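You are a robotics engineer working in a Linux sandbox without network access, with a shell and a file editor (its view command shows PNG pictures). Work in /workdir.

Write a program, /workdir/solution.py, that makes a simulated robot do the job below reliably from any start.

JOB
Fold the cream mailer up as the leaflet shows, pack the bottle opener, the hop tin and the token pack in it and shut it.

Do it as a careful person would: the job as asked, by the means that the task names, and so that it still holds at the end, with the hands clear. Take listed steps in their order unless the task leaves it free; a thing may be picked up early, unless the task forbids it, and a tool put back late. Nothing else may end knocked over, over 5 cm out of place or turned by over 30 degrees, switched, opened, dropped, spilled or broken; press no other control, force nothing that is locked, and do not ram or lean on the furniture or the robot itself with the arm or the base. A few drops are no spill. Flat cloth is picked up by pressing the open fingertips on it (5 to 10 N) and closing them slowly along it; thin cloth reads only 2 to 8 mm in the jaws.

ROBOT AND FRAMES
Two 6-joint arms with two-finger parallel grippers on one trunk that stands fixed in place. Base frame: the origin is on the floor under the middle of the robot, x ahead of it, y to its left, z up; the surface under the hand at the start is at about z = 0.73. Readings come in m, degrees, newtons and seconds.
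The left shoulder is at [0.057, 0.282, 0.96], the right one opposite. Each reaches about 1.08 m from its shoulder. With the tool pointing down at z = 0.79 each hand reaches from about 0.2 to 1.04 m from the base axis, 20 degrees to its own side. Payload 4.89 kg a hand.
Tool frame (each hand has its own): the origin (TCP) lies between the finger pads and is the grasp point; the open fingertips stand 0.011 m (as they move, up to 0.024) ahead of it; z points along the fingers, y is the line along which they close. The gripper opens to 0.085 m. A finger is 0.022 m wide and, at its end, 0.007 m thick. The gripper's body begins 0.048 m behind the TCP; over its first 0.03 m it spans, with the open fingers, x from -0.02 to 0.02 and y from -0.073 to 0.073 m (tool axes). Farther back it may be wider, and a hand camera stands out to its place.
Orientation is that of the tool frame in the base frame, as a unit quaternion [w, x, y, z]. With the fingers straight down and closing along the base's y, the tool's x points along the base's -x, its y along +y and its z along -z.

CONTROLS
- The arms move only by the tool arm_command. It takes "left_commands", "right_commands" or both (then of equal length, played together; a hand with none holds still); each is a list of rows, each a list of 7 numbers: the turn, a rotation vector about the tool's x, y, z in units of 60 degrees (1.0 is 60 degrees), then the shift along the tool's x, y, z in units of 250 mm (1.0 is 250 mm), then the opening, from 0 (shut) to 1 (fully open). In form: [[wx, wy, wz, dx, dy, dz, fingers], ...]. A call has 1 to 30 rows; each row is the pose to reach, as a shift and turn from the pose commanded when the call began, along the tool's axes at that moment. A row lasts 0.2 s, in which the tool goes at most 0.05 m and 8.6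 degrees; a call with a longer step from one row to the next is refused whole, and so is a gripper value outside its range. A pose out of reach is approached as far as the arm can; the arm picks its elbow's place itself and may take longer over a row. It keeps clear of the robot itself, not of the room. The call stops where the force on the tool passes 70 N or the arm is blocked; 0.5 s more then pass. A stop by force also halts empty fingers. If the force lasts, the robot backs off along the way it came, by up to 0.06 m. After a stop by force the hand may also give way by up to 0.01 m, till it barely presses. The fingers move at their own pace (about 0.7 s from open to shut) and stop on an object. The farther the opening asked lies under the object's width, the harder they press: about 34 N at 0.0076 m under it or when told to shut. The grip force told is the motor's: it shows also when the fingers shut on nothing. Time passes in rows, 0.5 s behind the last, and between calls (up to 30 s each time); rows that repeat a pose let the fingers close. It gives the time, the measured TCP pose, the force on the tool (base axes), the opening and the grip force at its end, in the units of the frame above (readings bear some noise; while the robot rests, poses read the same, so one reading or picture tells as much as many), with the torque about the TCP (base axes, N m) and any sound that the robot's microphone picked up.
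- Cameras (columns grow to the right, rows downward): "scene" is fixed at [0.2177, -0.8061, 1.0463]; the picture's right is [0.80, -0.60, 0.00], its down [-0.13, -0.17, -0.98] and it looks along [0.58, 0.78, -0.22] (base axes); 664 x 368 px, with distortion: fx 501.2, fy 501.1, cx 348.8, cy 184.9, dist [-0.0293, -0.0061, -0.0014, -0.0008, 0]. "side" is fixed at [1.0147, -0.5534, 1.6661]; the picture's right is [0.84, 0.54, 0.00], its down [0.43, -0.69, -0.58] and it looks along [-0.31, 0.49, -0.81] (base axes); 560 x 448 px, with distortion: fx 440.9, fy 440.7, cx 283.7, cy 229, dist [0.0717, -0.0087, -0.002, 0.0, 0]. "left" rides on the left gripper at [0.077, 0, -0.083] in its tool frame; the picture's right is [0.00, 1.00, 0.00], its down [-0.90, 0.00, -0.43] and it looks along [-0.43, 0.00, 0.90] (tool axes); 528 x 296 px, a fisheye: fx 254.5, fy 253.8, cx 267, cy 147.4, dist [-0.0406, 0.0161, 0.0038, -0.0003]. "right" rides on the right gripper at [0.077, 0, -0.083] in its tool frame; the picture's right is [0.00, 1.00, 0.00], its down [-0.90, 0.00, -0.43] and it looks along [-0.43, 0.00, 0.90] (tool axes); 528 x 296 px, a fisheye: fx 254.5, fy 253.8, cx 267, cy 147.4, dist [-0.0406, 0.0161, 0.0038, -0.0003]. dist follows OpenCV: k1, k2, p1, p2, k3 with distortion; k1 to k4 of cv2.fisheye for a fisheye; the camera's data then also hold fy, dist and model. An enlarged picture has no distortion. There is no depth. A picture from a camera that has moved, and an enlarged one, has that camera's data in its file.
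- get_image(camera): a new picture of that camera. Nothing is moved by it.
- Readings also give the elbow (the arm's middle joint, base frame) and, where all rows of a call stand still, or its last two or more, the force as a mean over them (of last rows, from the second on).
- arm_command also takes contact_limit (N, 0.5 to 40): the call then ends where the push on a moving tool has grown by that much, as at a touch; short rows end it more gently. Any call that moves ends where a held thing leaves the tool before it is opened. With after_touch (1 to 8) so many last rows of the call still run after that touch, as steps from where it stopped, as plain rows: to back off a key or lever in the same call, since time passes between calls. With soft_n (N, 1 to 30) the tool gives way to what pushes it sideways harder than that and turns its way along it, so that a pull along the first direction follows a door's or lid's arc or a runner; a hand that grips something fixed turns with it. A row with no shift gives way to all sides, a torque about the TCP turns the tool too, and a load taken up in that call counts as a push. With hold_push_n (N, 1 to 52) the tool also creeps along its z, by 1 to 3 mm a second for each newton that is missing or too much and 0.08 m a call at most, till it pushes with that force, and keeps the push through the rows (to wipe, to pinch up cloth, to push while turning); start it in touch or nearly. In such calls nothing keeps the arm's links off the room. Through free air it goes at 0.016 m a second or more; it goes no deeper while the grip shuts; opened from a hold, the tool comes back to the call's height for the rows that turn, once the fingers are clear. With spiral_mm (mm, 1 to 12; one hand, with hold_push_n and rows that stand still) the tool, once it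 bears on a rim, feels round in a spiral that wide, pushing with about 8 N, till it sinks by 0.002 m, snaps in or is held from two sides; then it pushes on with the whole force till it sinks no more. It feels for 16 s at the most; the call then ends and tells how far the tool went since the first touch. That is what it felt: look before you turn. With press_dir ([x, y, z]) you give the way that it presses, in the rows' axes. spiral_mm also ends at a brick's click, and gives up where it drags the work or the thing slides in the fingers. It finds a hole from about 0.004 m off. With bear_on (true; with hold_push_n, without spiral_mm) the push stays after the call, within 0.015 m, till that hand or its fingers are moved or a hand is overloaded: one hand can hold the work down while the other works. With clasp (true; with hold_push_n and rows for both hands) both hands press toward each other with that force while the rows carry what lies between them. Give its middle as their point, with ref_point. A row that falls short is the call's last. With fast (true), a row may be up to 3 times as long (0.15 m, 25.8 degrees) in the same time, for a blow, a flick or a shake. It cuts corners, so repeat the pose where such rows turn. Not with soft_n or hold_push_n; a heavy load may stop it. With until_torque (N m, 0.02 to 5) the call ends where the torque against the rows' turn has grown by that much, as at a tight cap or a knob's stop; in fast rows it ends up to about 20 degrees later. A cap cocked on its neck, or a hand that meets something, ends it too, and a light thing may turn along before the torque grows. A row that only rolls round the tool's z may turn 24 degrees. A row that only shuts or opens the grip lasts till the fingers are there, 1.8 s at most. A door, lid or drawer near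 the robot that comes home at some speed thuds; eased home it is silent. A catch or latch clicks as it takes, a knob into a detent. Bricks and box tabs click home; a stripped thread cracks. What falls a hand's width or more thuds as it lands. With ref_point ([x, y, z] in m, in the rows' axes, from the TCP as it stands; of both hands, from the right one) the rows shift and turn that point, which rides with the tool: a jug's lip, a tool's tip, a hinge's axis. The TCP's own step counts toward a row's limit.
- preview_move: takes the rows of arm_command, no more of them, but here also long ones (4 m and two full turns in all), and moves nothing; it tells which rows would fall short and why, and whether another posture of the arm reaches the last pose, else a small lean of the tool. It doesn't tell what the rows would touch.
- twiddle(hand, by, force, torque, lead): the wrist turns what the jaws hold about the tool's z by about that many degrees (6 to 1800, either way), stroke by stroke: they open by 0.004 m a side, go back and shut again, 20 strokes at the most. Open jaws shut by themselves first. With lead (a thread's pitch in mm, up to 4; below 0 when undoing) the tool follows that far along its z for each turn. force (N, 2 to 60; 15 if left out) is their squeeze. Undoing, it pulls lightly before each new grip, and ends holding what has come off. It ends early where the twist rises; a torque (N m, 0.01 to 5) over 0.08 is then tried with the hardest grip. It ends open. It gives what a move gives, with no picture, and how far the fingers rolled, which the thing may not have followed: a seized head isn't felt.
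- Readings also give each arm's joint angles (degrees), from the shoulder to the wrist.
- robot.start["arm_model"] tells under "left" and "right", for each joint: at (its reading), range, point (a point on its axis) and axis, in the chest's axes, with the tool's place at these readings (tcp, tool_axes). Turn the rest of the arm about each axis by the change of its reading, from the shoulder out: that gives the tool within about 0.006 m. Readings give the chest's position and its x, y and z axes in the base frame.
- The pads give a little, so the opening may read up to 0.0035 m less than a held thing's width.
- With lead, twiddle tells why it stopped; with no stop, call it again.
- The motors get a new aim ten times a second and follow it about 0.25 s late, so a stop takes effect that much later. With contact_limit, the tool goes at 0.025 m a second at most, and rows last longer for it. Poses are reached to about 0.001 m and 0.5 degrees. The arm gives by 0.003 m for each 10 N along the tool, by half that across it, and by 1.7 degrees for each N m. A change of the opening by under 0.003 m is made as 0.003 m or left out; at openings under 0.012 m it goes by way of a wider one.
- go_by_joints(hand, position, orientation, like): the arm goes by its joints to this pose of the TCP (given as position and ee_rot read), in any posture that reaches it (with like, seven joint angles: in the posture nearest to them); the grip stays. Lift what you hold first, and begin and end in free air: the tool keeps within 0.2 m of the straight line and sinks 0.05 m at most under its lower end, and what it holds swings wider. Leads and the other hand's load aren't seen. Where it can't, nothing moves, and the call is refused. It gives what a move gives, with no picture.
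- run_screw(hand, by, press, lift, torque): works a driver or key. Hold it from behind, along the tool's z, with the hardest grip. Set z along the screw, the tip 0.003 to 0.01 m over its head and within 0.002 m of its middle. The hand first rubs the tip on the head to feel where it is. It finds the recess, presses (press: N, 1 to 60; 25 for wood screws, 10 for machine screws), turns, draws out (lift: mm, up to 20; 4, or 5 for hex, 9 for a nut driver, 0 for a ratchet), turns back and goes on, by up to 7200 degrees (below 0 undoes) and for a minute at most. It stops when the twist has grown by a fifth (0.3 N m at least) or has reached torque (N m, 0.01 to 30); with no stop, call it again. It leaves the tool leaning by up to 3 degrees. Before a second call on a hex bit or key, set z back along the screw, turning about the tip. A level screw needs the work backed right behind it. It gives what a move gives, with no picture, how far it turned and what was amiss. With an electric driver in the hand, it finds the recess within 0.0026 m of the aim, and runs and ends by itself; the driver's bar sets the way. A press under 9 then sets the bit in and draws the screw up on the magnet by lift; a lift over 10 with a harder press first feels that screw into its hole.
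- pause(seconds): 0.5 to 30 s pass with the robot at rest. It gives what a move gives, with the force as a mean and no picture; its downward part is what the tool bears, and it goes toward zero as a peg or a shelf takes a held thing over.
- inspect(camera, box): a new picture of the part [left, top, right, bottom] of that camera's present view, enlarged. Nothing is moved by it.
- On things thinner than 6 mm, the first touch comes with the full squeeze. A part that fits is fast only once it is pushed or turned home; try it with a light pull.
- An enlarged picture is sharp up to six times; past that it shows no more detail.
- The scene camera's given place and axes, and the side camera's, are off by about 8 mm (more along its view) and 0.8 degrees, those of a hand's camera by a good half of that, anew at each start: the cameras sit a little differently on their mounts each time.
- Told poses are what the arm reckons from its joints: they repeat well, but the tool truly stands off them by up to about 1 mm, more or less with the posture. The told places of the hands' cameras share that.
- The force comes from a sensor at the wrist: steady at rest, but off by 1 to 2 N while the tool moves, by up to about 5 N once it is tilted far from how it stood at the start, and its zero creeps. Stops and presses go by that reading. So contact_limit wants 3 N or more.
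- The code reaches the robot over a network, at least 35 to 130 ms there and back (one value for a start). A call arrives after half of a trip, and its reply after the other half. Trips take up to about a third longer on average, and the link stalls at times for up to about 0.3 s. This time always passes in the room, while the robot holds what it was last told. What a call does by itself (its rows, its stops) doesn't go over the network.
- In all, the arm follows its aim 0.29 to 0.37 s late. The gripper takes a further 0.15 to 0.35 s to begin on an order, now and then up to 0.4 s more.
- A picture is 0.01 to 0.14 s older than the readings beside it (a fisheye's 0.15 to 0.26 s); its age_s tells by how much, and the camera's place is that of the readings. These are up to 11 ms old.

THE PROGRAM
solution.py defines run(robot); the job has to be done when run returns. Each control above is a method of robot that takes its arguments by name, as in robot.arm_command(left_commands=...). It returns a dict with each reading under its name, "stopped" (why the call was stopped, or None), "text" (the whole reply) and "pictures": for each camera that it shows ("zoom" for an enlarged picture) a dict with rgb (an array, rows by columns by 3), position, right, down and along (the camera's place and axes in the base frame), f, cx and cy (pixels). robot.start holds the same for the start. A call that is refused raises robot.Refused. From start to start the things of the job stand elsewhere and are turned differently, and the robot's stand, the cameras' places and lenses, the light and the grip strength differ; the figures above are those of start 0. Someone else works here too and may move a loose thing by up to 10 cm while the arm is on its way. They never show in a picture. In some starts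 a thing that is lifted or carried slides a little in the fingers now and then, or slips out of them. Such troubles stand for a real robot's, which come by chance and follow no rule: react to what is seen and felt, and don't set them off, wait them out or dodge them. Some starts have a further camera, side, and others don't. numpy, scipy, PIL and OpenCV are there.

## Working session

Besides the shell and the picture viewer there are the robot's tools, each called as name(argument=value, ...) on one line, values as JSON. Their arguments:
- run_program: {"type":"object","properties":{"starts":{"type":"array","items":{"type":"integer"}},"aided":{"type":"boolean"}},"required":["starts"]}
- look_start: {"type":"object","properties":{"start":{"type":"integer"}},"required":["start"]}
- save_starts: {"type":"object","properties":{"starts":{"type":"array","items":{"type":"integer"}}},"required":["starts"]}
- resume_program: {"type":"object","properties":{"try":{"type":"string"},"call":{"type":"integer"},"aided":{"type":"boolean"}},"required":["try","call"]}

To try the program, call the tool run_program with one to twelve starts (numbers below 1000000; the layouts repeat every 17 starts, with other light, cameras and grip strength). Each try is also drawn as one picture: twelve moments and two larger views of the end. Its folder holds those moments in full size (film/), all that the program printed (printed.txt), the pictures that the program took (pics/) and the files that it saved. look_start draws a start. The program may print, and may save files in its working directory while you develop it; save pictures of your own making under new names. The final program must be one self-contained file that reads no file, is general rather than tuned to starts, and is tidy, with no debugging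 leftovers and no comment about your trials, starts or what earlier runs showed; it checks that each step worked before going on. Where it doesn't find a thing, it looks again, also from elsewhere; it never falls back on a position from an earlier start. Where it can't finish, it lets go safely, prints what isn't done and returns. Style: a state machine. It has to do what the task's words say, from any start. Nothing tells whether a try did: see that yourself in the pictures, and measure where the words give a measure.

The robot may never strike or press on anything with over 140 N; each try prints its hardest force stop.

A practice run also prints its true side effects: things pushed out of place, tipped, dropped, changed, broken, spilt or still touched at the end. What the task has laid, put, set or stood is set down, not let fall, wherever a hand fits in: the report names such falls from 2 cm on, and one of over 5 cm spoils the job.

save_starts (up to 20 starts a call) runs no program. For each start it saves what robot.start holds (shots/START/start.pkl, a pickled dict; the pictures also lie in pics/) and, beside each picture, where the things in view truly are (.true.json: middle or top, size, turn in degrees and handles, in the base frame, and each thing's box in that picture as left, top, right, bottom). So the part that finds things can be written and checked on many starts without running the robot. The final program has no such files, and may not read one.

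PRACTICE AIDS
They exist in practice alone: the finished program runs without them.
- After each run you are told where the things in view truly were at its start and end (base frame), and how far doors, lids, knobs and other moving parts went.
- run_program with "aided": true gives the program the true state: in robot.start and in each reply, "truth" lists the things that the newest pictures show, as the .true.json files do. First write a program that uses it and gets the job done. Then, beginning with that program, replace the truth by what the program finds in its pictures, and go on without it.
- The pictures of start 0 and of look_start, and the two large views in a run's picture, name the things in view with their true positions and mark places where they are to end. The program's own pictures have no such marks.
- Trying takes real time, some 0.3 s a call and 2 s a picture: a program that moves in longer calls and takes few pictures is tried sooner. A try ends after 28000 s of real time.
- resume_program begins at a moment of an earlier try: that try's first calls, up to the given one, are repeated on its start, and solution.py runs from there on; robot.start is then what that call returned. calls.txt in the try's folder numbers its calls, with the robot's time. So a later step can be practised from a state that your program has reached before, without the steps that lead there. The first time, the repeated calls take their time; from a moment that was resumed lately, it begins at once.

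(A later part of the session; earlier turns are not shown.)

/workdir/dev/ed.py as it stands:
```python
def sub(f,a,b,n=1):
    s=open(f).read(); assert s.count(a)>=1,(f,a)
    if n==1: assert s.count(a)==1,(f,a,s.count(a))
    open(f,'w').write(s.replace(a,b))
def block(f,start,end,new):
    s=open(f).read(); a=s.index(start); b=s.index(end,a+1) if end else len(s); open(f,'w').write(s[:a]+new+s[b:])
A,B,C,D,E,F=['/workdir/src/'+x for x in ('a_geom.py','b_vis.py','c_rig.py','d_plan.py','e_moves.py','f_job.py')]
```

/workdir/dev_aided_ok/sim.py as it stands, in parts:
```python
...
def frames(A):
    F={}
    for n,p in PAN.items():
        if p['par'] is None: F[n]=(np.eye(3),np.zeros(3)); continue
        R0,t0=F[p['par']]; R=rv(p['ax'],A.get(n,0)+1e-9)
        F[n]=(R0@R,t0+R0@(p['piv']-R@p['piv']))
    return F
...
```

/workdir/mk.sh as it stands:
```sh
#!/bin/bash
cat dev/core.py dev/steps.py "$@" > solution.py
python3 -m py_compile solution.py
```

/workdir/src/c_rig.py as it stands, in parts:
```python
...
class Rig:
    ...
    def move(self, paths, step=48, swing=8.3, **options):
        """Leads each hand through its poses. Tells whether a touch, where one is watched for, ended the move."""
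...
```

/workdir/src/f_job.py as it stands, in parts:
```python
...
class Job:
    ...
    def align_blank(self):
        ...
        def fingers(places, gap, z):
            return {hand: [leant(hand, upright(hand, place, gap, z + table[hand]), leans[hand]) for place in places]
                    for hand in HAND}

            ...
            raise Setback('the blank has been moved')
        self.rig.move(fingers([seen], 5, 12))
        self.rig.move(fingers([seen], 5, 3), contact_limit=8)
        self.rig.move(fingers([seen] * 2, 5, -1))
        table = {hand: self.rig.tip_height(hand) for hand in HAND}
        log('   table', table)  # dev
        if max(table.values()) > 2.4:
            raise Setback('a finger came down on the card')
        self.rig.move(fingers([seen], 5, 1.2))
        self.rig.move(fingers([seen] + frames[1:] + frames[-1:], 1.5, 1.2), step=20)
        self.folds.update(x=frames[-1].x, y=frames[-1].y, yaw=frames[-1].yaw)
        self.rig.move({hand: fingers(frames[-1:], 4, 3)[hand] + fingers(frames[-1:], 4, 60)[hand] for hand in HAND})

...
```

```bash
cd /workdir && cat src/b_vis.py
```

```text
# ---------------------------------------------------------------------------------------------
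# Pictures
# ---------------------------------------------------------------------------------------------

OWN_FINGERS = np.array([(-25, 14), (25, 14), (42, 36), (50, 80), (92, 72), (215, 160),
                        (-215, 160), (-92, 72), (-50, 80), (-42, 36)])


def sample(image, pixels):
    flat = pixels.reshape(-1, 2).astype(np.float32)
    padded = np.resize(flat, (len(flat) // 512 + 1, 512, 2))
    values = cv2.remap(image, padded, None, cv2.INTER_LINEAR, borderMode=cv2.BORDER_CONSTANT)
    return values.reshape(-1, *image.shape[2:])[:len(flat)].reshape(*pixels.shape[:-1], *image.shape[2:])


class Camera:
    """What is learnt about a hand's camera: how it sits off its told place, and how it shows the table."""

    def __init__(self):
        self.mount = np.zeros(6)
        self.table = None


class View:
    """A picture of a hand's camera, taken with the fingers shut."""

    def __init__(self, picture, camera):
        self.lens, self.camera, self.mount = picture, camera, camera.mount
        self.told_origin = np.array(picture['position']) * 1000
        self.told_axes = np.array([picture['right'], picture['down'], picture['along']])
        self.colour = np.log(cv2.GaussianBlur(picture['rgb'].astype(np.float32), (0, 0), 0.6) + 10)
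        height, width = self.colour.shape[:2]
        centre = np.array([picture['cx'], picture['cy']])
        self.clear = np.zeros((height, width), np.float32)
        cv2.circle(self.clear, tuple(map(int, centre)), int(picture['f']), 1, -1)
        cv2.fillPoly(self.clear, [(OWN_FINGERS * picture['f'] / 254.5 + centre).astype(np.int32)], 0)
        self.clear[:2] = self.clear[-2:] = 0
        gx, gy = (cv2.Sobel(self.colour, cv2.CV_32F, *order) / 8 for order in ((1, 0), (0, 1)))
        tensor = np.dstack([(gx * gx).mean(2), (gx * gy).mean(2), (gy * gy).mean(2)]) * self.clear[..., None]
        self.tensors = {blur: cv2.GaussianBlur(tensor, (0, 0), blur) if blur else tensor for blur in (0, 1.5, 3)}

    @property
    def origin(self):
        return self.told_origin + self.mount[:3] @ self.told_axes

    def project(self, points):
        seen = (points - self.origin) @ (turn(self.mount[3:], 1) @ self.told_axes).T
        off_axis = np.hypot(seen[..., 0], seen[..., 1]) + 1e-9
        angle = np.arctan2(off_axis, seen[..., 2])
        radius = angle * np.polyval([*self.lens['dist'][3::-1], 1], np.minimum(angle, 1.3) ** 2)
        scale = (radius / off_axis)[..., None] * (self.lens['f'], self.lens['fy'])
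        return seen[..., :2] * scale + (self.lens['cx'], self.lens['cy'])

    def project_edges(self, points, along):
        """The pixels of edge points, and the unit normals of the edges there."""
        pixels = self.project(points)
        step = self.project(points + along) - pixels
        return pixels, step[..., ::-1] * (1, -1) / (np.linalg.norm(step, axis=-1, keepdims=True) + 1e-9)

    def contrast(self, pixels, normals, blur=0):
        """How much more the colour changes across the normals than along the edge."""
        xx, xy, yy = np.moveaxis(sample(self.tensors[blur], pixels), -1, 0)
        across = xx * normals[..., 0] ** 2 + 2 * xy * normals[..., 0] * normals[..., 1] + yy * normals[..., 1] ** 2
        return np.sqrt(np.maximum(across - 1.5 * (xx + yy - across), 0))

    def colours(self, points):
        """The log colours at the points, and whether they are in clear view."""
        pixels = self.project(points)
        return sample(self.colour, pixels), sample(self.clear, pixels) > 0.99

    def learn_table_colour(self):
        """Takes the warmer half of what lies in the middle of the reach for the table."""
        x, y = np.meshgrid(np.arange(560, 900, 10.0), np.arange(-450, 560, 10.0))
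        colours, clear = self.colours(np.dstack([x, y, np.full_like(x, TABLE)]))
        colours = colours[clear]
        warmth = colours[:, 0] - colours[:, 2]
        self.camera.table = np.median(colours[warmth > np.percentile(warmth, 45)], 0)


class Shape:
    """A model of slabs with its place (x, y, yaw, z) and fold angles, to be matched with views."""

    def __init__(self, model, state):
        self.model, self.state = model, dict(state)

    @property
    def frame(self):
        return Frame(self.state['x'], self.state['y'], self.state['yaw'], self.state.get('z', 0))

    def rims(self):
        """Points along all slab edges with their directions and outward normals, in the shape's frame."""
        parts = []
        for name, slab in self.model.items():
            rot, shift = placement(self.state, name, self.model)
            middle = slab.rim * (1, 1, 0) + (0, 0, np.mean(slab.z))
            parts.append(np.hstack([slab.rim @ rot.T + shift, slab.along @ rot.T, slab.outward @ rot.T,
                                    (middle + 2.5 * slab.outward) @ rot.T + shift]))
        return np.split(np.vstack(parts), 4, axis=1)

    def hidden(self, points, view):
        """Which of the points, given in the shape's frame, the shape hides from the view."""
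        eye = self.frame.local(view.origin)
        hidden = np.zeros(len(points), bool)
        for name, slab in self.model.items():
            rot, shift = placement(self.state, name, self.model)
            start, end = (points - shift) @ rot, (eye - shift) @ rot
            for level in slab.z:
                part = (level - start[:, 2]) / (end[2] - start[:, 2] + 1e-9)
                hidden |= (part > 1e-4) & (part < 1) & slab.covers(start + part[:, None] * (end - start))
        return hidden

    def showing(self, views, names=None):
        """For each view, the indices of the rim points that should show as edges in it."""
        points, _, outward, beside = self.rims()
        free = np.concatenate([np.full(len(slab.rim), names is None or name in names)
                               for name, slab in self.model.items()])
        for name, slab in self.model.items():
            rot, shift = placement(self.state, name, self.model)
            local = (beside - shift) @ rot
            free &= ~(slab.covers(local, 0.3) & (local[:, 2] > slab.z[0] - 0.3) & (local[:, 2] < slab.z[1] + 0.3))
        free = np.flatnonzero(free)
        chosen = []
        for view in views:
            clear = sample(view.clear, view.project(self.frame.point(points[free]))) > 0.99
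            chosen.append(free[clear & ~self.hidden(points[free] + 0.2 * outward[free], view)])
        return chosen

    def edges(self, views, chosen):
        points, along, _, _ = self.rims()
        frame = self.frame
        return [view.project_edges(frame.point(points[k]), along[k] @ frame.rot.T) for view, k in zip(views, chosen)]

    def support(self, views, names=None, blur=0):
        """From 0 to 1, how well the pictures bear out the edges that should show."""
        values = np.concatenate([view.contrast(*edge, blur)
                                 for view, edge in zip(views, self.edges(views, self.showing(views, names)))])
        return float((values / (values + 0.04)).sum() / (len(values) + 8))

    def search(self, views, reach, swing, step, keep=1):
        """Tries a grid of shifts and turns; returns the best few states."""
        points, along, _, _ = self.rims()
        chosen = [k[::max(1, len(k) // 90)] for k in self.showing(views)]
        line = np.arange(-reach, reach + 0.1, step)
        shifts = np.array([(dx, dy, 0) for dx in line for dy in line])
        yaw_step = np.degrees(step / np.linalg.norm(points[:, :2], axis=1).max()) * 1.2
        found = []
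        for dyaw in np.linspace(-swing, swing, 2 * int(np.ceil(swing / yaw_step)) + 1):
            frame = Frame(self.state['x'], self.state['y'], self.state['yaw'] + dyaw, self.state.get('z', 0))
            score = np.zeros(len(shifts))
            for view, k in zip(views, chosen):
                if len(k):
                    normals = view.project_edges(frame.point(points[k]), along[k] @ frame.rot.T)[1]
                    pixels = view.project(frame.point(points[k]) + shifts[:, None])
                    values = view.contrast(pixels, normals, 3 if step > 5 else 1.5)
                    score += (values / (values + 0.04)).sum(1)
            best = score.argmax()
            found.append((score[best], dict(self.state, x=frame.x + shifts[best, 0], y=frame.y + shifts[best, 1],
                                            yaw=frame.yaw)))
        return [state for _, state in sorted(found, key=lambda pair: -pair[0])[:keep]]

    def scan(self, views, fold, angles, names):
        """Sets a fold to the angle at which the named panels match best; near its old angle, if in doubt."""
        scores = [Shape(self.model, {**self.state, fold: a}).support(views, names, 1.5)
                  + 0.06 * (abs(a - self.state[fold]) < 12) for a in angles]
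        self.state[fold] = float(angles[int(np.argmax(scores))])

    def fit(self, views, keys=('x', 'y', 'yaw'), windows=(6, 4, 3, 2), mounts=()):
        """Pulls the edges onto the pictures' by adjusting the keys of the state and any camera mounts."""
        slots = [(self.state, key) for key in keys] + [(mount, k) for mount in mounts for k in range(6)]
        spreads = np.array([20.0] * len(keys) + [3, 3, 3, 0.5, 0.5, 0.5] * len(mounts))
        for key in keys:
            self.state.setdefault(key, 0.0)
        prior = np.array([holder[key] for holder, key in slots[:len(keys)]] + [0.0] * 6 * len(mounts))
        for window in windows:
            chosen = self.showing(views)
            edges = self.edges(views, chosen)
            steps = np.arange(-window, window + 0.1, 0.25)
            misses, weights = [], []
            for view, (pixels, normals) in zip(views, edges):
                profile = view.contrast(pixels[:, None] + steps[:, None] * normals[:, None], normals[:, None])
                profile = profile * np.exp(-0.5 * (steps / (1.2 * window)) ** 2)
                peak = profile.max(1, keepdims=True)
                near = np.abs(steps - steps[profile.argmax(1)][:, None]) < 1.3
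                mass = np.maximum(profile - 0.6 * peak, 0) * near + 1e-9
                misses.append((mass * steps).sum(1) / mass.sum(1))
                weights.append(peak[:, 0] ** 2 / (peak[:, 0] ** 2 + 0.05 ** 2))
            misses, weights = np.concatenate(misses), np.concatenate(weights)
            slopes = []
            for holder, key in slots:
                holder[key] += 0.05
                slopes.append(np.concatenate([((moved[0] - pixels) * normals).sum(1) / 0.05 for moved, (pixels, normals)
                                              in zip(self.edges(views, chosen), edges)]))
                holder[key] -= 0.05
            slopes = np.array(slopes).T
            drift = np.array([holder[key] for holder, key in slots]) - prior
            change = np.zeros(len(slots))
            for _ in range(5):
                robust = 0.3 * weights / (1 + ((misses - slopes @ change) / (0.3 * window)) ** 2)
                change = np.linalg.solve(slopes.T * robust @ slopes + np.diag(spreads ** -2),
                                         slopes.T * robust @ misses - drift / spreads ** 2)
            for (holder, key), delta in zip(slots, change):
                holder[key] += delta
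        return self


class Grid:
    """Square cells over the table, rows along x and columns along y."""

    def __init__(self, low=(250, -800), high=(1150, 850), cell=5.0):
        self.low, self.cell = np.array(low, float), cell
        self.x, self.y = np.meshgrid(*(np.arange(a, b, cell) for a, b in zip(low, high)), indexing='ij')

    def tints(self, view, height):
        """Red, green and blue against the table's colour at that height, and which cells the view shows."""
        colours, clear = view.colours(np.dstack([self.x, self.y, np.full_like(self.x, TABLE + height)]))
        return np.moveaxis(colours - view.camera.table, -1, 0), clear

    def evidence(self, views, height, measure):
        """A measure of the tints, held between -1 and 1 and averaged over the views."""
        total, count = 0.0, 1e-3
        for view in views:
            tints, clear = self.tints(view, height)
            total, count = total + np.clip(measure(*tints), -1, 1) * clear, count + clear
        return (total / count).astype(np.float32)

    def covered(self, slabs, frames):
        """The cells under the slabs in any of the frames."""
        mask = np.zeros(self.x.shape, np.uint8)
        for frame in frames:
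            for slab in slabs:
                corners = (slab.corners @ frame.rot[:2, :2].T + frame.origin[:2] - self.low) / self.cell
                cv2.fillPoly(mask, [np.round(corners[:, ::-1] * 8).astype(np.int32)], 1, shift=3)
        return mask > 0

    def distance(self, mask):
        """From each cell to the nearest cell of the mask."""
        return cv2.distanceTransform((~mask).astype(np.uint8), cv2.DIST_L2, 5).clip(0, 1e3) * self.cell

    def match(self, evidence, model, yaws, allowed=True):
        """Where and how turned a model has most evidence inside its outline and least around it."""
        size = np.ceil(max(np.hypot(*slab.corners.T).max() for slab in model.values()) / self.cell + 6) * self.cell
        patch = Grid((-size, -size), (size + 1, size + 1), self.cell)
        best = (-np.inf, None)
        for yaw in yaws:
            inside = patch.covered(model.values(), [Frame(0, 0, yaw)])
            around = ~inside & (patch.distance(inside) <= 4 * self.cell)
            scores = sum(weight * cv2.filter2D(evidence, -1, (mask / mask.sum()).astype(np.float32),
                                               borderType=cv2.BORDER_CONSTANT)
                         for mask, weight in ((inside, 0.5), (around, -0.5)))
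            scores = np.where(allowed, scores, -1)
            k = np.unravel_index(scores.argmax(), scores.shape)
            if scores[k] > best[0]:
                best = (float(scores[k]), {'x': self.x[k], 'y': self.y[k], 'yaw': float(yaw)})
        return best


def like_table(red, green, blue):
    return 1 - np.sqrt(((blue - red) / 0.2) ** 2 + ((green - (red + blue) / 2) / 0.08) ** 2
                       + ((red + green + blue) / 2.1) ** 2)


def like_card(red, green, blue):
    return (blue - red) / 0.12 - 1.4


def like_pack(red, green, blue):
    glaring = np.minimum(((red + blue) / 2 - green - 0.06) / 0.05, (red + 0.2) / 0.1)
    return np.maximum((red - green - 0.35) / 0.25, glaring)


def like_tin(red, green, blue):
    return (green - (red + blue) / 2 - 0.25) / 0.15


def like_opener(red, green, blue):
    return np.min([(-green - 0.18) / 0.15, (blue - green) / 0.045 - 1, (0.17 - np.abs(red - green + 0.02)) / 0.05], 0)


LOOKS_LIKE = {'bottle opener': like_opener, 'token pack': like_pack, 'hop tin': like_tin}
SYMMETRY = {'bottle opener': 360, 'token pack': 180, 'hop tin': 18}


def find_blank(views):
    grid = Grid(cell=6.0)
    _, state = grid.match(grid.evidence(views, CARD, like_card), MAILER, range(0, 360, 4))
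    blank = Shape(MAILER, state)
    blank.state = blank.search(views, 9, 3, 3)[0]
    return blank.fit(views)


def carried_by(fold):
    """The panel of a fold and all that hang on it."""
    return [fold] + [name for child, slab in MAILER.items() if slab.parent == fold for name in carried_by(child)]


def track(mailer, views, loose):
    """The mailer as the views show it, from what was last known; the loose folds are sought anew."""
    for reach, swing, step, keep in ((15, 4, 3, 1), (120, 40, 8, 3)):
        states = mailer.search(views, reach, swing, step, keep)
        if keep > 1 and mailer.state['F'] < 25:
            states.append({**mailer.state, **find_blank(views).state})
        found = []
        for state in states:
            shape = Shape(MAILER, state).fit(views, windows=(step + 2, 4))
            for fold in loose:
                angles = range(-30 * fold.startswith('e'), 93 if fold == 'lid' else 121, 3)
                shape.scan(views, fold, angles, carried_by(fold))
                if fold == 'B':
                    shape.fit(views, ['x', 'y', 'yaw', 'B'], (4, 3))
            found.append(shape.fit(views, ['x', 'y', 'yaw', *(fold for fold in loose if fold != 'lid')], (4, 3, 2)))
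        best = max(found, key=lambda shape: shape.support(views))
        if best.support(views) > 0.4:
            return best
    raise Setback('the mailer is not where it was')


def find_item(name, views, grid, allowed=True, floor=0.0, heading=None):
    """The item's shape, or None where the allowed cells do not show it. A heading tells its likely way round."""
    model = ITEMS[name]
    body = {key: slab for key, slab in model.items() if key != 'head'}
    evidence = grid.evidence(views, floor + 16, LOOKS_LIKE[name])
    keys = ('x', 'y') if name == 'hop tin' else ('x', 'y', 'yaw')

    def head_shows(shape):
        return shape.support(views, ['head']) + 0.4 * (heading is not None and abs(wrap(shape.frame.yaw - heading)) < 90)

    for _ in range(3):
        score, state = grid.match(evidence, body, range(0, SYMMETRY[name], 10), allowed)
        if score < 0.28:
            return None
        shapes = [Shape(model, dict(state, z=floor))]
        if 'head' in model:
            x, y, _ = shapes[0].frame.point((-43, 0, 0))
            shapes.append(Shape(model, dict(x=x, y=y, z=floor, yaw=state['yaw'] + 180)))
        for shape in shapes:
            shape.state = shape.search(views, 9, 8 * ('yaw' in keys), 3)[0]
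            shape.fit(views, keys, (4, 3, 2))
        shape = max(shapes, key=head_shows)
        shape.score = score, [round(shape.support(views, list(body)), 2)] + [round(head_shows(s), 2) for s in shapes if 'head' in model]  # dev
        if shape.support(views, list(body)) > 0.42:
            return shape
        allowed = allowed & (np.hypot(grid.x - state['x'], grid.y - state['y']) > 70)
    return None


class Table:
    """The table as the views show it: its near edge, its top, and what stands on it beside the job's things."""

    def __init__(self, views, blank):
        self.grid = grid = Grid()
        card = grid.distance(grid.covered(MAILER.values(), [blank.frame])) < 15
        xs, ys = grid.x[:, 0], grid.y[0]
        layers = [(view, like_table(*tints), clear) for view in views for tints, clear in [grid.tints(view, 0)]]
        rises = np.zeros(len(xs))
        for view, likeness, clear in layers:
            seen = clear & ~card & (np.abs(grid.y - blank.frame.y) < 450) & (grid.x < view.origin[0] + 10)
            values = np.clip(likeness, -0.5, 0.7)
            for k in (1, 2, 3, 4, 5):
                rises[5:-5] += ((np.roll(values, -k, 0) - np.roll(values, k, 0))
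                                * np.roll(seen, -k, 0) * np.roll(seen, k, 0)).sum(1)[5:-5]
        self.edge = float(xs[np.where(xs < blank.frame.x, rises, 0).argmax()])
        rows = (grid.x > self.edge + 20) & (grid.x < self.edge + 350)
        bare = np.where(card, 1, grid.evidence(views, 0, like_table))[rows[:, 0]]
        gaps = ys[np.percentile(bare, 60, axis=0) < 0.47]
        self.profile = np.percentile(bare, 60, axis=0)  # dev
        self.right = max(gaps[gaps < blank.frame.y - 200], default=ys[0])
        self.left = min(gaps[gaps > blank.frame.y + 200], default=ys[-1])
        self.top = (grid.x > self.edge) & (grid.x < self.edge + 600) & (grid.y > self.right) & (grid.y < self.left)
        strange = np.all([(likeness < -0.4) | ~clear for _, likeness, clear in layers], 0)
        strange &= ~card & (grid.distance(~self.top) > 20)
        _, labels, stats, _ = cv2.connectedComponentsWithStats(strange.astype(np.uint8))
        large = strange & (stats[labels, cv2.CC_STAT_AREA] * grid.cell ** 2 > 7000)
        self.obstacles = grid.distance(grid.distance(large) > 50) > 50
```

```bash
cd /workdir && sed -n 300,320p src/f_job.py; cat dev/hooks.py; cat dev/al.py; cat dev/load.py; python3 dev/al.py 034_start207 034_start212 034_start214 034_start217
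```

```text
            low = touching((260, -62, 2), EZ, UNDER_LID)
            middle_hold = touching((5, 0, CARD), EZ, aim(5, -28))
            self.pinch(1, 25)
            self.slide_box(1, min(self.frame.x, max(595, self.table.edge + 45)), pinching(1, front, 0, 25))
            self.go({-1: [shifted(aside(-1), 100), shifted(low, 0, -100, 120), shifted(low, 0, -100, 5)]})
            self.go({1: [swung(pinching(1, front - 15, 0, 25), EX, -14, (0, 200, 0))]}, step=30, swing=5)
            self.go({-1: [low]}, step=25)
            self.go({1: [shifted(pinching(1, front - 5, 0, 25), z=1)], -1: [lid_lifter(11)]}, step=25, swing=5)
            self.go({1: [pinching(1, front - 5, 30, 25)]})
            self.go({1: [shifted(pinching(1, front, 30, 25), -10, 0, 60), shifted(middle_hold, z=75),
                         shifted(middle_hold, z=8)]})
            self.rig.bear_down(1, 20)
            self.go({-1: [lid_lifter(a) for a in (*range(15, 91, 5), 80, 70, 60, 50, 40)]})
            self.go({1: [shifted(middle_hold, z=20), shifted(corner_hold, z=20), shifted(corner_hold, z=3)]})
        else:
            self.go({1: [shifted(corner_hold, -30, 30, 120), shifted(corner_hold, z=3)],
                     -1: [aside(-1), shifted(lid_lifter(seen - 12), y=-150), lid_lifter(seen - 12)]})
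        self.rig.bear_down(1, 30)
        self.go({-1: [lid_lifter(a) for a in range(50, 101, 10) if a > seen - 12]
                 + [pushing({'B': a}, 'flap', 268, -66, UNDER_LID) for a in (112, 120, 126)]})
        steep = aim(-10, 15, 90)


# ======================= dev hooks
import os, sys, time, pickle, builtins, traceback
np.set_printoptions(precision=1, suppress=True, linewidth=200)
_LOG = sys.stdout if os.path.exists('mk.sh') else open('log.txt', 'w')
def log(*a): builtins.print(*a, file=_LOG, flush=True)
def print(*a): log('## ', *a); builtins.print(*a) if _LOG is not sys.stdout else None
TN = {'front wall': 'F', 'back wall': 'B', 'lid': 'lid', 'tuck flap': 'flap'}
for _s, _k in (('left', 'L'), ('right', 'R')):
    TN.update({_s + ' front ear': 'eF' + _k, _s + ' back ear': 'eB' + _k, _s + ' outer wall': 'o' + _k, _s + ' wall top': 't' + _k, _s + ' inner wall': 'i' + _k, _s + ' lid wing': 'w' + _k})
class DEV: T = {}; n = 0; old = {}; looks = 0; trust = True; stop = None; job = None
def take(r):
    for t in r.get('truth', []): DEV.T[t['name'].replace('cream mailer ', '')] = dict(t, n=DEV.n)
def angles(): return {v: DEV.T[k]['now'] for k, v in TN.items() if k in DEV.T}
def true_state():
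    if 'cream mailer' not in DEV.T: return None
    t = DEV.T['cream mailer']; c = np.array(t['centre']) * 1000
    return dict(angles(), x=c[0] + .5, y=c[1] + .5, yaw=wrap(t['yaw'] + 90))
_call = Rig.call
def call(self, control, **a):
    DEV.n += 1; r = _call(self, control, **a); take(r)
    if control == 'get_image': return r
    f = sys._getframe(1)
    while f.f_code.co_name in ('move', 'go', 'wait', 'bear_down', 'views_from', '<listcomp>', '<dictcomp>'): f = f.f_back
    A = angles(); ch = ' '.join('%s=%.0f' % (k, v) for k, v in A.items() if abs(v - DEV.old.get(k, 0)) >= 1.5)
    DEV.old = {k: (v if abs(v - DEV.old.get(k, 0)) >= 1.5 else DEV.old.get(k, 0)) for k, v in A.items()}
    t = DEV.T.get('cream mailer'); box = '%d,%d,%d,%d t%d' % (*np.array(t['centre']) * 1000 - (0, 0, 730), wrap(t['yaw'] + 90), t['tilt']) if t else ''
    extra = ' '.join(str(r[k])[:130] for k in r if k != 'text' and r[k] and ('reach' in k or k in ('heard', 'stopped'))) if True else ''
    log('%d t%.0f %s:%d | %s | %s | L%d,%d,%d R%d,%d,%d o%.1f/%.1f %s' % (DEV.n, r['clock'], f.f_code.co_name, f.f_lineno, ch, box, *self.force(1), *self.force(-1), self.gap(1), self.gap(-1), extra))
    return r
Rig.call = call
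def dump(tag, views, **more):
    DEV.looks += 1
    pickle.dump(dict(more, n=DEV.n, T=dict(DEV.T), truth=true_state(), views=[(v.lens, v.mount.copy(), v.camera.table) for v in views]), open('v%03d_%s.pkl' % (DEV.n, tag), 'wb'))
_track = track
def track(mailer, views, touched, *rest):
    dump('track', views, prior=dict(mailer.state), touched=list(touched)); tr = true_state(); t0 = time.process_time()
    try: sh = _track(mailer, views, touched, *rest)
    except Setback:
        log('TRACK FAILED')
        if not (tr and DEV.trust): raise
        return Shape(MAILER, {**mailer.state, **tr})
    txt = 'TRACK %.2f (%.1fs) ' % (sh.support(views), time.process_time() - t0)
    if not tr: log(txt, ' '.join('%s=%.1f' % kv for kv in sh.state.items() if abs(kv[1]) > .5)); return sh
    e = {k: wrap(sh.state[k] - v) if k not in 'xy' else sh.state[k] - v for k, v in tr.items()}
    log(txt, 'err %.1f %.1f %.1f' % (e['x'], e['y'], e['yaw']), ' '.join('%s=%.0f%+.0f' % (k, tr[k], v) for k, v in e.items() if k in MAILER and (abs(v) > 5 or k in touched)))
    if DEV.trust:
        bad = [k for k, v in e.items() if abs(v) > (4 if k in MAILER else 3 if k != 'yaw' else 2)]
        if bad: log('   OVERRIDE', bad); sh.state.update({k: tr[k] for k in bad})
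    return sh
_find_item = find_item
def find_item(name, views, grid, allowed=True, floor=0.0, heading=None):
    it = _find_item(name, views, grid, allowed, floor, heading); t = DEV.T.get(name)
    if grid.cell < 4: dump('item_' + name.split()[-1], views, name=name, grid=(grid.low, grid.cell, grid.x.shape), allowed=allowed, floor=floor)
    if it is None:
        if grid.cell < 4 or len(views) > 2: log('   item', name, 'None')
    elif t:
        e = np.array([it.state['x'] - t['centre'][0] * 1000 - .5, it.state['y'] - t['centre'][1] * 1000 - .5, wrap(it.state['yaw'] - t['yaw'], SYMMETRY[name]) * (name != 'hop tin')])
        if grid.cell < 4 or len(views) > 2 or np.abs(e).max() > 5: log('   item', name, 'err', e, '%.2f' % it.score[0], it.score[1], DEV.job.frame.local(np.array(t['centre']) * 1000) if floor else '', 'yaw %d tilt %d' % (wrap(t['yaw'] - DEV.job.frame.yaw), t['tilt']) if floor else '')
    else: log('   item', name, '%.0f %.0f %.0f' % (it.state['x'], it.state['y'], it.state['yaw']), '%.2f' % it.score[0], it.score[1], DEV.job.frame.local(it.frame.origin) if floor else '')
    return it
_Table = Table
def Table(views, blank):
    dump('survey', views, prior=dict(blank.state)); t = _Table(views, blank)
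    log('TABLE', t.edge, t.right, t.left, 'mounts', views[0].mount, views[1].mount, 'support %.2f' % blank.support(views)); return t
class Stop(Exception): pass
_next = Job.next_state
def next_state(self):
    keep = {k: v for k, v in vars(self).items() if k not in ('rig', 'tries', 'table', 'mailer', 'items', 'packed', 'route', 'frame')}; keep['goal'] = self.route and (self.route[-1].x, self.route[-1].y, 0)
    if self.mailer: pickle.dump(dict(keep=keep, table=vars(self.table) | {'grid': None}, mailer=self.mailer.state, items={k: v.state for k, v in self.items.items()}, packed={k: v.state for k, v in self.packed.items()}, cams={h: vars(c) for h, c in self.rig.cameras.items()}, aims=self.rig.aims), open('s%03d.pkl' % DEV.n, 'wb'))
    step = _next(self); name = step[0].__name__ if step[0] else None
    log('=== %d %s %s' % (DEV.n, name, step[1:]))
    if name is not None and name == DEV.stop: raise Stop
    return step
Job.next_state = next_state
def restore(job, d):
    vars(job).update(d['keep']); job.table = _Table.__new__(_Table); vars(job.table).update(d['table']); job.table.grid = Grid()
    job.route = d['keep'].get('goal') and [Frame(*d['keep']['goal'])]
    job.mailer = Shape(MAILER, d['mailer']); job.frame = job.mailer.frame
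    job.items = {k: Shape(ITEMS[k], v) for k, v in d['items'].items()}; job.packed = {k: Shape(ITEMS[k], v) for k, v in d['packed'].items()}
    for h, c in d['cams'].items(): vars(job.rig.cameras[h]).update(c)
    job.rig.aims = d['aims']; job.rig.adrift = set()
SAVED = None
def run(robot):
    take(robot.start); job = DEV.job = Job(robot)
    if SAVED:
        import base64, zlib; DEV.n = SAVED[0]; restore(job, pickle.loads(zlib.decompress(base64.b64decode(SAVED[1]))))
    try: job.run()
    except Stop: pass
    except Exception: log(traceback.format_exc()); raise
    log('END', ' '.join('%s=%.0f' % kv for kv in angles().items()))
exec(open('/workdir/dev/load.py').read())
for r in sys.argv[1:]:
    for dr in sorted(glob.glob('/workdir/runs/'+r)):
        L=open(dr+'/log.txt').read().split('=== '); print(dr[14:])
        for b in L:
            if 'align_blank' not in b.split('\n')[0]: continue
            n=int(b.split()[0]); d,t,m,it=load_state(dr+'/s%03d.pkl'%n); g=d['keep']['goal']
            fr=plan_route(t,m.frame,it.values(),g and Frame(*g)); st=plan_stroke(t,fr); e=st[0][-1]
            box=re.findall(r'\| (\S+) t\d+ \|',b)
            print('  %d from %d,%d,%d plan %d,%d,%d (%d/%d diag %d end %d) got %s | %s'%(n,m.frame.x,m.frame.y,wrap(m.frame.yaw),e.x,e.y,e.yaw,len(st[0]),len(fr),st[1],st[2],box[-1],' '.join(re.findall(r'float64\((\S{3})',b))))
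"""exec(open('dev/load.py').read()): the sources plus helpers to load dumps"""
import glob,pickle,sys
exec(compile(''.join(open(f).read() for f in sorted(glob.glob('/workdir/src/*.py'))),'sol','exec'))
np.set_printoptions(precision=1,suppress=True,linewidth=200)
def load_state(f):
    d=pickle.load(open(f,'rb')); t=Table.__new__(Table); vars(t).update(d['table']); t.grid=Grid()
    return d,t,Shape(MAILER,d['mailer']),{k:Shape(ITEMS[k],v) for k,v in d['items'].items()}
def load_views(f):
    d=pickle.load(open(f,'rb')); V=[]
    for lens,mount,table in d['views']:
        c=Camera(); c.mount=mount; c.table=table; V.append(View(lens,c))
    return d,V
034_start207
  26 from 560,-2,132 plan 591,-101,86 (13/31 diag 1 end -1) got 596,-41,2,113 | 1.3 1.0
  38 from 595,-41,113 plan 594,-101,89 (8/26 diag 1 end -1) got 604,-65,2,104 | 1.4 1.1
  50 from 604,-65,104 plan 592,-101,86 (6/24 diag 1 end -1) got 606,-77,2,99 | 1.5 0.9
  62 from 605,-77,98 plan 592,-101,87 (4/22 diag 1 end -1) got 602,-89,2,94 | 1.4 1.1
  74 from 601,-89,94 plan 481,-46,0 (21/21 diag -1 end 1) got 486,-47,2,1 | 1.2 1.2
034_start212
  59 from 602,-25,149 plan 594,-146,89 (15/33 diag 1 end -1) got 623,-76,2,127 | 0.9 0.8
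  71 from 623,-75,126 plan 591,-146,86 (11/29 diag 1 end -1) got 624,-104,2,111 | 0.8 1.0
  83 from 625,-104,111 plan 592,-146,87 (7/25 diag 1 end -1) got 620,-118,2,103 | 0.9 0.9
  95 from 621,-117,103 plan 591,-146,85 (6/24 diag 1 end -1) got 613,-128,2,96 | 0.7 1.0
  107 from 613,-127,96 plan 595,-146,90 (3/22 diag 1 end -1) got 604,-135,2,94 | 1.0 1.0
  119 from 604,-134,93 plan 481,-91,0 (21/21 diag -1 end 1) got 488,-92,2,1 | 0.9 0.8
034_start214
  40 from 541,13,-52 plan 444,-69,0 (15/15 diag 1 end 1) got 467,-62,2,-25 | 1.1 1.0
  52 from 467,-61,-24 plan 444,-69,0 (6/6 diag 1 end 1) got 449,-76,2,-10 | 1.2 1.0
  64 from 449,-75,-9 plan 444,-69,0 (3/3 diag 1 end 1) got 448,-77,2,-7 | 1.2 1.2
  76 from 448,-76,-6 plan 444,-69,0 (3/3 diag 1 end 1) got 449,-76,2,-6 | 1.2 1.1
  88 from 449,-75,-5 plan 444,-69,0 (2/2 diag 1 end 1) got 450,-74,2,-4 | 0.9 1.2
  100 from 449,-73,-4 plan 444,-69,0 (2/2 diag 1 end 1) got 450,-72,2,-4 | 1.0 1.1
034_start217
  26 from 635,-70,16 plan 536,3,0 (5/5 diag 1 end 1) got 597,-41,2,5 | 0.5 0.9
  38 from 596,-40,5 plan 536,3,0 (4/4 diag 1 end 1) got 575,-17,2,-2 | 0.5 0.8
  50 from 574,-16,-1 plan 536,3,0 (3/3 diag 1 end 1) got 566,-5,2,-5 | 0.5 1.1
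  62 from 565,-5,-4 plan 536,3,0 (3/3 diag 1 end 1) got 554,0,2,-4 | 0.7 0.9
  74 from 552,0,-4 plan 536,3,0 (2/2 diag 1 end 1) got 548,2,2,-3 | 0.6 0.8
```

```bash
cd /workdir && ls runs | tr '\n' ' '; python3 dev/al.py '034*' '030*' '02[5-9]*' '03[1-3]*' 2>&1 | grep -v "^Trace" | head -120
```

```text
002_start11 003_start1 004_start1 005_start1 006_start1 007_start1 008_start1 009_start1 010_start1 011_start1 012_start1 013_start1 014_start1 015_start1 016_start1 017_start1 018_start1 019_start1 020_start1 021_start1 021_start18 022_start1 022_start18 022_start35 023_start1 023_start18 023_start35 024_start18 025_start18 026_start18 027_start18 028_start0 028_start10 028_start12 028_start2 028_start3 028_start4 028_start8 028_start9 029_start170 029_start172 029_start174 029_start179 029_start180 029_start183 029_start185 029_start186 030_start187 030_start189 030_start191 030_start192 030_start193 030_start194 030_start196 030_start198 031_start196 032_start196 033_start196 034_start205 034_start207 034_start212 034_start213 034_start214 034_start216 034_start217 034_start218 034_start219 034_start220 034_start205
  26 from 665,109,1 plan 586,-5,0 (6/6 diag 1 end 1) got 591,-4,2,-1 | 0.7 1.1
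034_start207
  26 from 560,-2,132 plan 591,-101,86 (13/31 diag 1 end -1) got 596,-41,2,113 | 1.3 1.0
  38 from 595,-41,113 plan 594,-101,89 (8/26 diag 1 end -1) got 604,-65,2,104 | 1.4 1.1
  50 from 604,-65,104 plan 592,-101,86 (6/24 diag 1 end -1) got 606,-77,2,99 | 1.5 0.9
  62 from 605,-77,98 plan 592,-101,87 (4/22 diag 1 end -1) got 602,-89,2,94 | 1.4 1.1
  74 from 601,-89,94 plan 481,-46,0 (21/21 diag -1 end 1) got 486,-47,2,1 | 1.2 1.2
034_start212
  59 from 602,-25,149 plan 594,-146,89 (15/33 diag 1 end -1) got 623,-76,2,127 | 0.9 0.8
  71 from 623,-75,126 plan 591,-146,86 (11/29 diag 1 end -1) got 624,-104,2,111 | 0.8 1.0
  83 from 625,-104,111 plan 592,-146,87 (7/25 diag 1 end -1) got 620,-118,2,103 | 0.9 0.9
  95 from 621,-117,103 plan 591,-146,85 (6/24 diag 1 end -1) got 613,-128,2,96 | 0.7 1.0
  107 from 613,-127,96 plan 595,-146,90 (3/22 diag 1 end -1) got 604,-135,2,94 | 1.0 1.0
  119 from 604,-134,93 plan 481,-91,0 (21/21 diag -1 end 1) got 488,-92,2,1 | 0.9 0.8
034_start213
  26 from 645,-55,93 plan 444,-9,0 (24/24 diag -1 end 1) got 450,-9,2,1 | 0.9 0.8
034_start214
  40 from 541,13,-52 plan 444,-69,0 (15/15 diag 1 end 1) got 467,-62,2,-25 | 1.1 1.0
  52 from 467,-61,-24 plan 444,-69,0 (6/6 diag 1 end 1) got 449,-76,2,-10 | 1.2 1.0
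  64 from 449,-75,-9 plan 444,-69,0 (3/3 diag 1 end 1) got 448,-77,2,-7 | 1.2 1.2
  76 from 448,-76,-6 plan 444,-69,0 (3/3 diag 1 end 1) got 449,-76,2,-6 | 1.2 1.1
  88 from 449,-75,-5 plan 444,-69,0 (2/2 diag 1 end 1) got 450,-74,2,-4 | 0.9 1.2
  100 from 449,-73,-4 plan 444,-69,0 (2/2 diag 1 end 1) got 450,-72,2,-4 | 1.0 1.1
034_start216
  40 from 581,-62,-136 plan 594,-21,-89 (12/30 diag -1 end -1) got 597,-21,2,-90 | 1.0 1.4
  52 from 596,-21,-90 plan 481,-76,0 (21/21 diag 1 end 1) got 513,-77,2,-1 | 0.8 1.2
  65 from 512,-77,-1 plan 481,-76,0 (3/3 diag 1 end 1) got 488,-76,2,-2 | 1.2 1.1
034_start217
  26 from 635,-70,16 plan 536,3,0 (5/5 diag 1 end 1) got 597,-41,2,5 | 0.5 0.9
  38 from 596,-40,5 plan 536,3,0 (4/4 diag 1 end 1) got 575,-17,2,-2 | 0.5 0.8
  50 from 574,-16,-1 plan 536,3,0 (3/3 diag 1 end 1) got 566,-5,2,-5 | 0.5 1.1
  62 from 565,-5,-4 plan 536,3,0 (3/3 diag 1 end 1) got 554,0,2,-4 | 0.7 0.9
  74 from 552,0,-4 plan 536,3,0 (2/2 diag 1 end 1) got 548,2,2,-3 | 0.6 0.8
034_start218
  26 from 746,16,-37 plan 586,-61,0 (15/15 diag 1 end 1) got 631,-56,2,-18 | 1.0 0.9
  38 from 632,-55,-17 plan 586,-61,0 (4/4 diag 1 end 1) got 594,-64,2,-3 | 0.9 0.9
034_start219
  12 from 583,-22,-9 plan 536,3,0 (3/3 diag 1 end 1) got 542,2,2,-2 | 0.9 1.1
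034_start220
  26 from 673,58,28 plan 586,-5,0 (13/13 diag 1 end 1) got 606,-7,2,-3 | 1.0 1.2
  38 from 606,-7,-2 plan 586,-5,0 (2/2 diag 1 end 1) got 594,-4,2,-2 | 0.8 1.0
030_start187
  12 from 806,-88,132 plan 696,-146,86 (12/30 diag 1 end -1) got 723,-145,2,110 | 0.3 1.2
  24 from 724,-141,110 plan 697,-144,87 (6/24 diag 1 end -1) got 708,-147,2,95 | 0.3 1.2
  36 from 708,-143,95 plan 699,-144,89 (3/21 diag 1 end -1) got 703,-145,2,93 | 0.3 1.2
  48 from 703,-142,92 plan 586,-90,0 (21/21 diag -1 end 1) got 594,-90,2,1 | 0.9 1.1
030_start189
  26 from 741,154,153 plan 748,-74,88 (20/38 diag 1 end -1) got 796,-44,1,115 | 0.0 0.9
  39 from 797,-43,114 plan 746,-74,86 (8/26 diag 1 end -1) got 759,-86,2,94 | 0.3 1.1
  51 from 758,-84,94 plan 636,-20,0 (21/21 diag -1 end 1) got 644,-20,2,1 | 1.0 1.0
030_start191
  26 from 789,264,-117 plan 748,54,-88 (15/33 diag -1 end -1) got 755,54,2,-91 | 1.0 -0.
  38 from 754,52,-90 plan 636,0,0 (21/21 diag 1 end 1) got 678,-1,2,-1 | 0.3 1.2
  51 from 678,-2,0 plan 636,0,0 (3/3 diag 1 end 1) got 651,-3,2,-2 | 0.8 1.2
  63 from 651,-3,-2 plan 636,0,0 (2/2 diag 1 end 1) got 645,-2,2,-2 | 0.8 1.2
030_start192
  40 from 607,-7,-16 plan 536,-35,0 (4/4 diag 1 end 1) got 546,-38,2,-2 | 1.3 1.0
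030_start193
  40 from 654,-8,-12 plan 536,-5,0 (6/6 diag 1 end 1) got 584,-9,2,-8 | 0.9 0.8
  52 from 583,-9,-8 plan 536,-5,0 (3/3 diag 1 end 1) got 553,-9,2,-3 | 1.1 0.7
  64 from 551,-9,-3 plan 536,-5,0 (2/2 diag 1 end 1) got 546,-6,2,-2 | 0.9 0.9
030_start194
  40 from 688,37,-44 plan 586,5,0 (14/14 diag 1 end 1) got 636,7,2,-16 | 1.2 1.1
  52 from 637,7,-15 plan 586,5,0 (4/4 diag 1 end 1) got 603,0,2,-4 | 1.1 1.3
  64 from 604,0,-4 plan 586,5,0 (2/2 diag 1 end 1) got 597,2,2,-3 | 1.0 1.3
030_start196
  26 from 647,-54,93 plan 444,-15,0 (24/24 diag -1 end 1) got 444,-15,2,1 | 1.1 0.8
030_start198
  40 from 745,-172,106 plan 698,-59,88 (9/27 diag 1 end -1) got 711,-126,2,96 | 0.5 0.5
  52 from 710,-125,95 plan 699,-59,89 (5/23 diag 1 end -1) got 703,-98,2,93 | 0.9 0.7
  64 from 702,-97,93 plan 586,-5,0 (22/22 diag -1 end 1) got 592,-6,1,1 | 1.0 0.4
025_start18
026_start18
027_start18
028_start0
028_start10
028_start12
028_start2
028_start3
028_start4
028_start8
028_start9
029_start170
  File "/workdir/dev/al.py", line 7, in <module>
    n=int(b.split()[0]); d,t,m,it=load_state(dr+'/s%03d.pkl'%n); g=d['keep']['goal']
                                                                   ~~~~~~~~~^^^^^^^^
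KeyError: 'goal'
```

```bash
cd /workdir && awk '/=== 26 /,/=== 50 /' runs/034_start217/log.txt; awk '/=== 40 /,/=== 64 /' runs/034_start214/log.txt
```

```text
=== 26 align_blank ()
27 t37 align_blank:1165 |  | 636,-70,1,17 t0 | L0,0,0 R0,0,0 o0.0/0.0 
TRACK 0.76 (0.1s)  err -1.1 -0.4 -0.6 
30 t39 align_blank:1170 |  | 636,-70,1,17 t0 | L0,0,0 R0,0,0 o0.0/0.0 
31 t40 align_blank:1171 |  | 636,-70,1,17 t0 | L0,0,0 R0,0,0 o0.0/0.0 
32 t41 align_blank:1172 |  | 636,-70,1,17 t0 | L0,0,0 R-1,0,4 o0.0/0.0 
   table {1: np.float64(0.5456997850458265), -1: np.float64(0.9652617087197086)}
33 t42 align_blank:1177 |  | 636,-70,1,17 t0 | L0,0,0 R0,0,0 o0.0/0.0 
34 t44 align_blank:1178 |  | 597,-40,1,5 t0 | L0,0,0 R1,-1,5 o0.0/0.0 
35 t46 align_blank:1180 |  | 597,-41,2,5 t0 | L0,0,0 R0,0,0 o0.0/0.0 
36 t48 look:1047 |  | 597,-41,2,5 t0 | L0,0,0 R0,0,0 o0.0/0.0 
TRACK 0.76 (1.6s)  err -0.8 -0.2 0.4 
=== 38 align_blank ()
39 t53 align_blank:1165 |  | 597,-41,2,5 t0 | L0,0,0 R0,0,0 o0.0/0.0 
TRACK 0.76 (0.1s)  err -1.1 0.1 0.3 
42 t54 align_blank:1170 |  | 597,-41,2,5 t0 | L0,0,0 R0,0,0 o0.0/0.0 
43 t55 align_blank:1171 |  | 597,-41,2,5 t0 | L0,0,0 R0,0,0 o0.0/0.0 
44 t56 align_blank:1172 |  | 597,-41,2,5 t0 | L0,0,2 R-1,0,5 o0.0/0.0 
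   table {1: np.float64(0.5103098268698432), -1: np.float64(0.8832192447006264)}
45 t57 align_blank:1177 |  | 597,-41,2,5 t0 | L0,0,0 R0,0,0 o0.0/0.0 
46 t60 align_blank:1178 |  | 575,-16,2,-2 t0 | L0,0,0 R1,0,5 o0.0/0.0 
47 t61 align_blank:1180 |  | 575,-17,2,-2 t0 | L0,0,0 R0,0,0 o0.0/0.0 
48 t63 look:1047 |  | 575,-17,2,-2 t0 | L0,1,0 R0,0,0 o0.0/0.0 
TRACK 0.77 (0.1s)  err -1.3 -0.1 0.2 
=== 50 align_blank ()
=== 40 align_blank ()
41 t57 align_blank:1165 |  | 541,13,1,-53 t0 | L0,0,0 R0,0,0 o0.0/0.0 
TRACK 0.74 (0.1s)  err 0.2 -0.6 0.2 
44 t59 align_blank:1170 |  | 541,13,1,-53 t0 | L0,0,0 R0,0,0 o0.0/0.0 
45 t60 align_blank:1171 |  | 541,13,1,-53 t0 | L0,0,0 R0,0,0 o0.0/0.0 
46 t61 align_blank:1172 |  | 541,13,1,-53 t0 | L-1,0,5 R0,0,2 o0.0/0.0 
   table {1: np.float64(1.183219244700581), -1: np.float64(1.0600541832438921)}
47 t62 align_blank:1177 |  | 541,13,1,-53 t0 | L0,0,0 R0,0,0 o0.0/0.0 
48 t68 align_blank:1178 |  | 467,-62,2,-25 t0 | L0,0,0 R1,0,2 o0.0/0.0 
49 t69 align_blank:1180 |  | 467,-62,2,-25 t0 | L0,0,0 R0,0,0 o0.0/0.0 
50 t71 look:1047 |  | 467,-62,2,-25 t0 | L0,0,0 R0,0,0 o0.0/0.0 
TRACK 0.74 (1.7s)  err -0.2 -0.2 0.0 
   item bottle opener err [  -1.8   -8.9 -177.3] 0.70 [0.61, 0.58, 0.57]  
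=== 52 align_blank ()
53 t76 align_blank:1165 |  | 467,-62,2,-25 t0 | L0,0,0 R0,0,0 o0.0/0.0 
TRACK 0.69 (0.1s)  err -0.2 -0.3 0.0 
56 t77 align_blank:1170 |  | 467,-62,2,-25 t0 | L0,0,0 R0,0,0 o0.0/0.0 
57 t78 align_blank:1171 |  | 467,-62,2,-25 t0 | L0,0,0 R0,0,0 o0.0/0.0 
58 t80 align_blank:1172 |  | 467,-62,2,-25 t0 | L-1,0,6 R0,0,3 o0.0/0.0 
   table {1: np.float64(1.25852517236342), -1: np.float64(1.0445601827972268)}
59 t80 align_blank:1177 |  | 467,-62,2,-25 t0 | L0,-1,0 R0,0,0 o0.0/0.0 
60 t84 align_blank:1178 |  | 449,-76,2,-10 t0 | L2,0,5 R-1,0,2 o0.0/0.0 
61 t85 align_blank:1180 |  | 449,-76,2,-10 t0 | L0,0,0 R0,0,0 o0.0/0.0 
62 t87 look:1047 |  | 449,-76,2,-10 t0 | L0,0,0 R0,0,0 o0.0/0.0 
TRACK 0.76 (0.1s)  err -0.3 -0.0 0.2 
=== 64 align_blank ()
```

```bash
cd /workdir && cat > /tmp/e.py <<'EOF'
exec(open('/workdir/dev/ed.py').read())
sub(F,"""        self.rig.move(fingers([seen], 5, 1.2))
        self.rig.move(fingers([seen] + frames[1:] + frames[-1:], 1.5, 1.2), step=20)
""","""        self.rig.move(fingers([seen], 5, 0))
        self.rig.move(fingers([seen] + frames[1:] + frames[-1:], 1.5, 0), step=15)
""")
EOF
python3 /tmp/e.py && python3 build.py dev notrust stop=raise_front_wall && cat build.py
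```

```text
"""build.py final | dev [stop=NAME] [from=runs/X/sNNN.pkl] [notrust] [extra=file]"""
import sys,glob,re,base64,zlib,py_compile
src=''.join(open(f).read() for f in sorted(glob.glob('/workdir/src/*.py')))
opt=dict(a.split('=') if '=' in a else (a,1) for a in sys.argv[1:])
if 'final' in opt: src=''.join(l for l in src.splitlines(True) if not l.rstrip().endswith('# dev'))
else:
    src+=open('/workdir/dev/hooks.py').read()
    if 'stop' in opt: src+='DEV.stop=%r\n'%opt['stop']
    if 'notrust' in opt: src+='DEV.trust=False\n'
    if 'from' in opt: src+='SAVED=(%d,%r)\n'%(int(re.search(r's(\d+).pkl',opt['from']).group(1)),base64.b64encode(zlib.compress(open(opt['from'],'rb').read())).decode())
    if 'extra' in opt: src+=open(opt['extra']).read()
out=opt.get('out','/workdir/solution.py'); open(out,'w').write(src); py_compile.compile(out,doraise=True)
```

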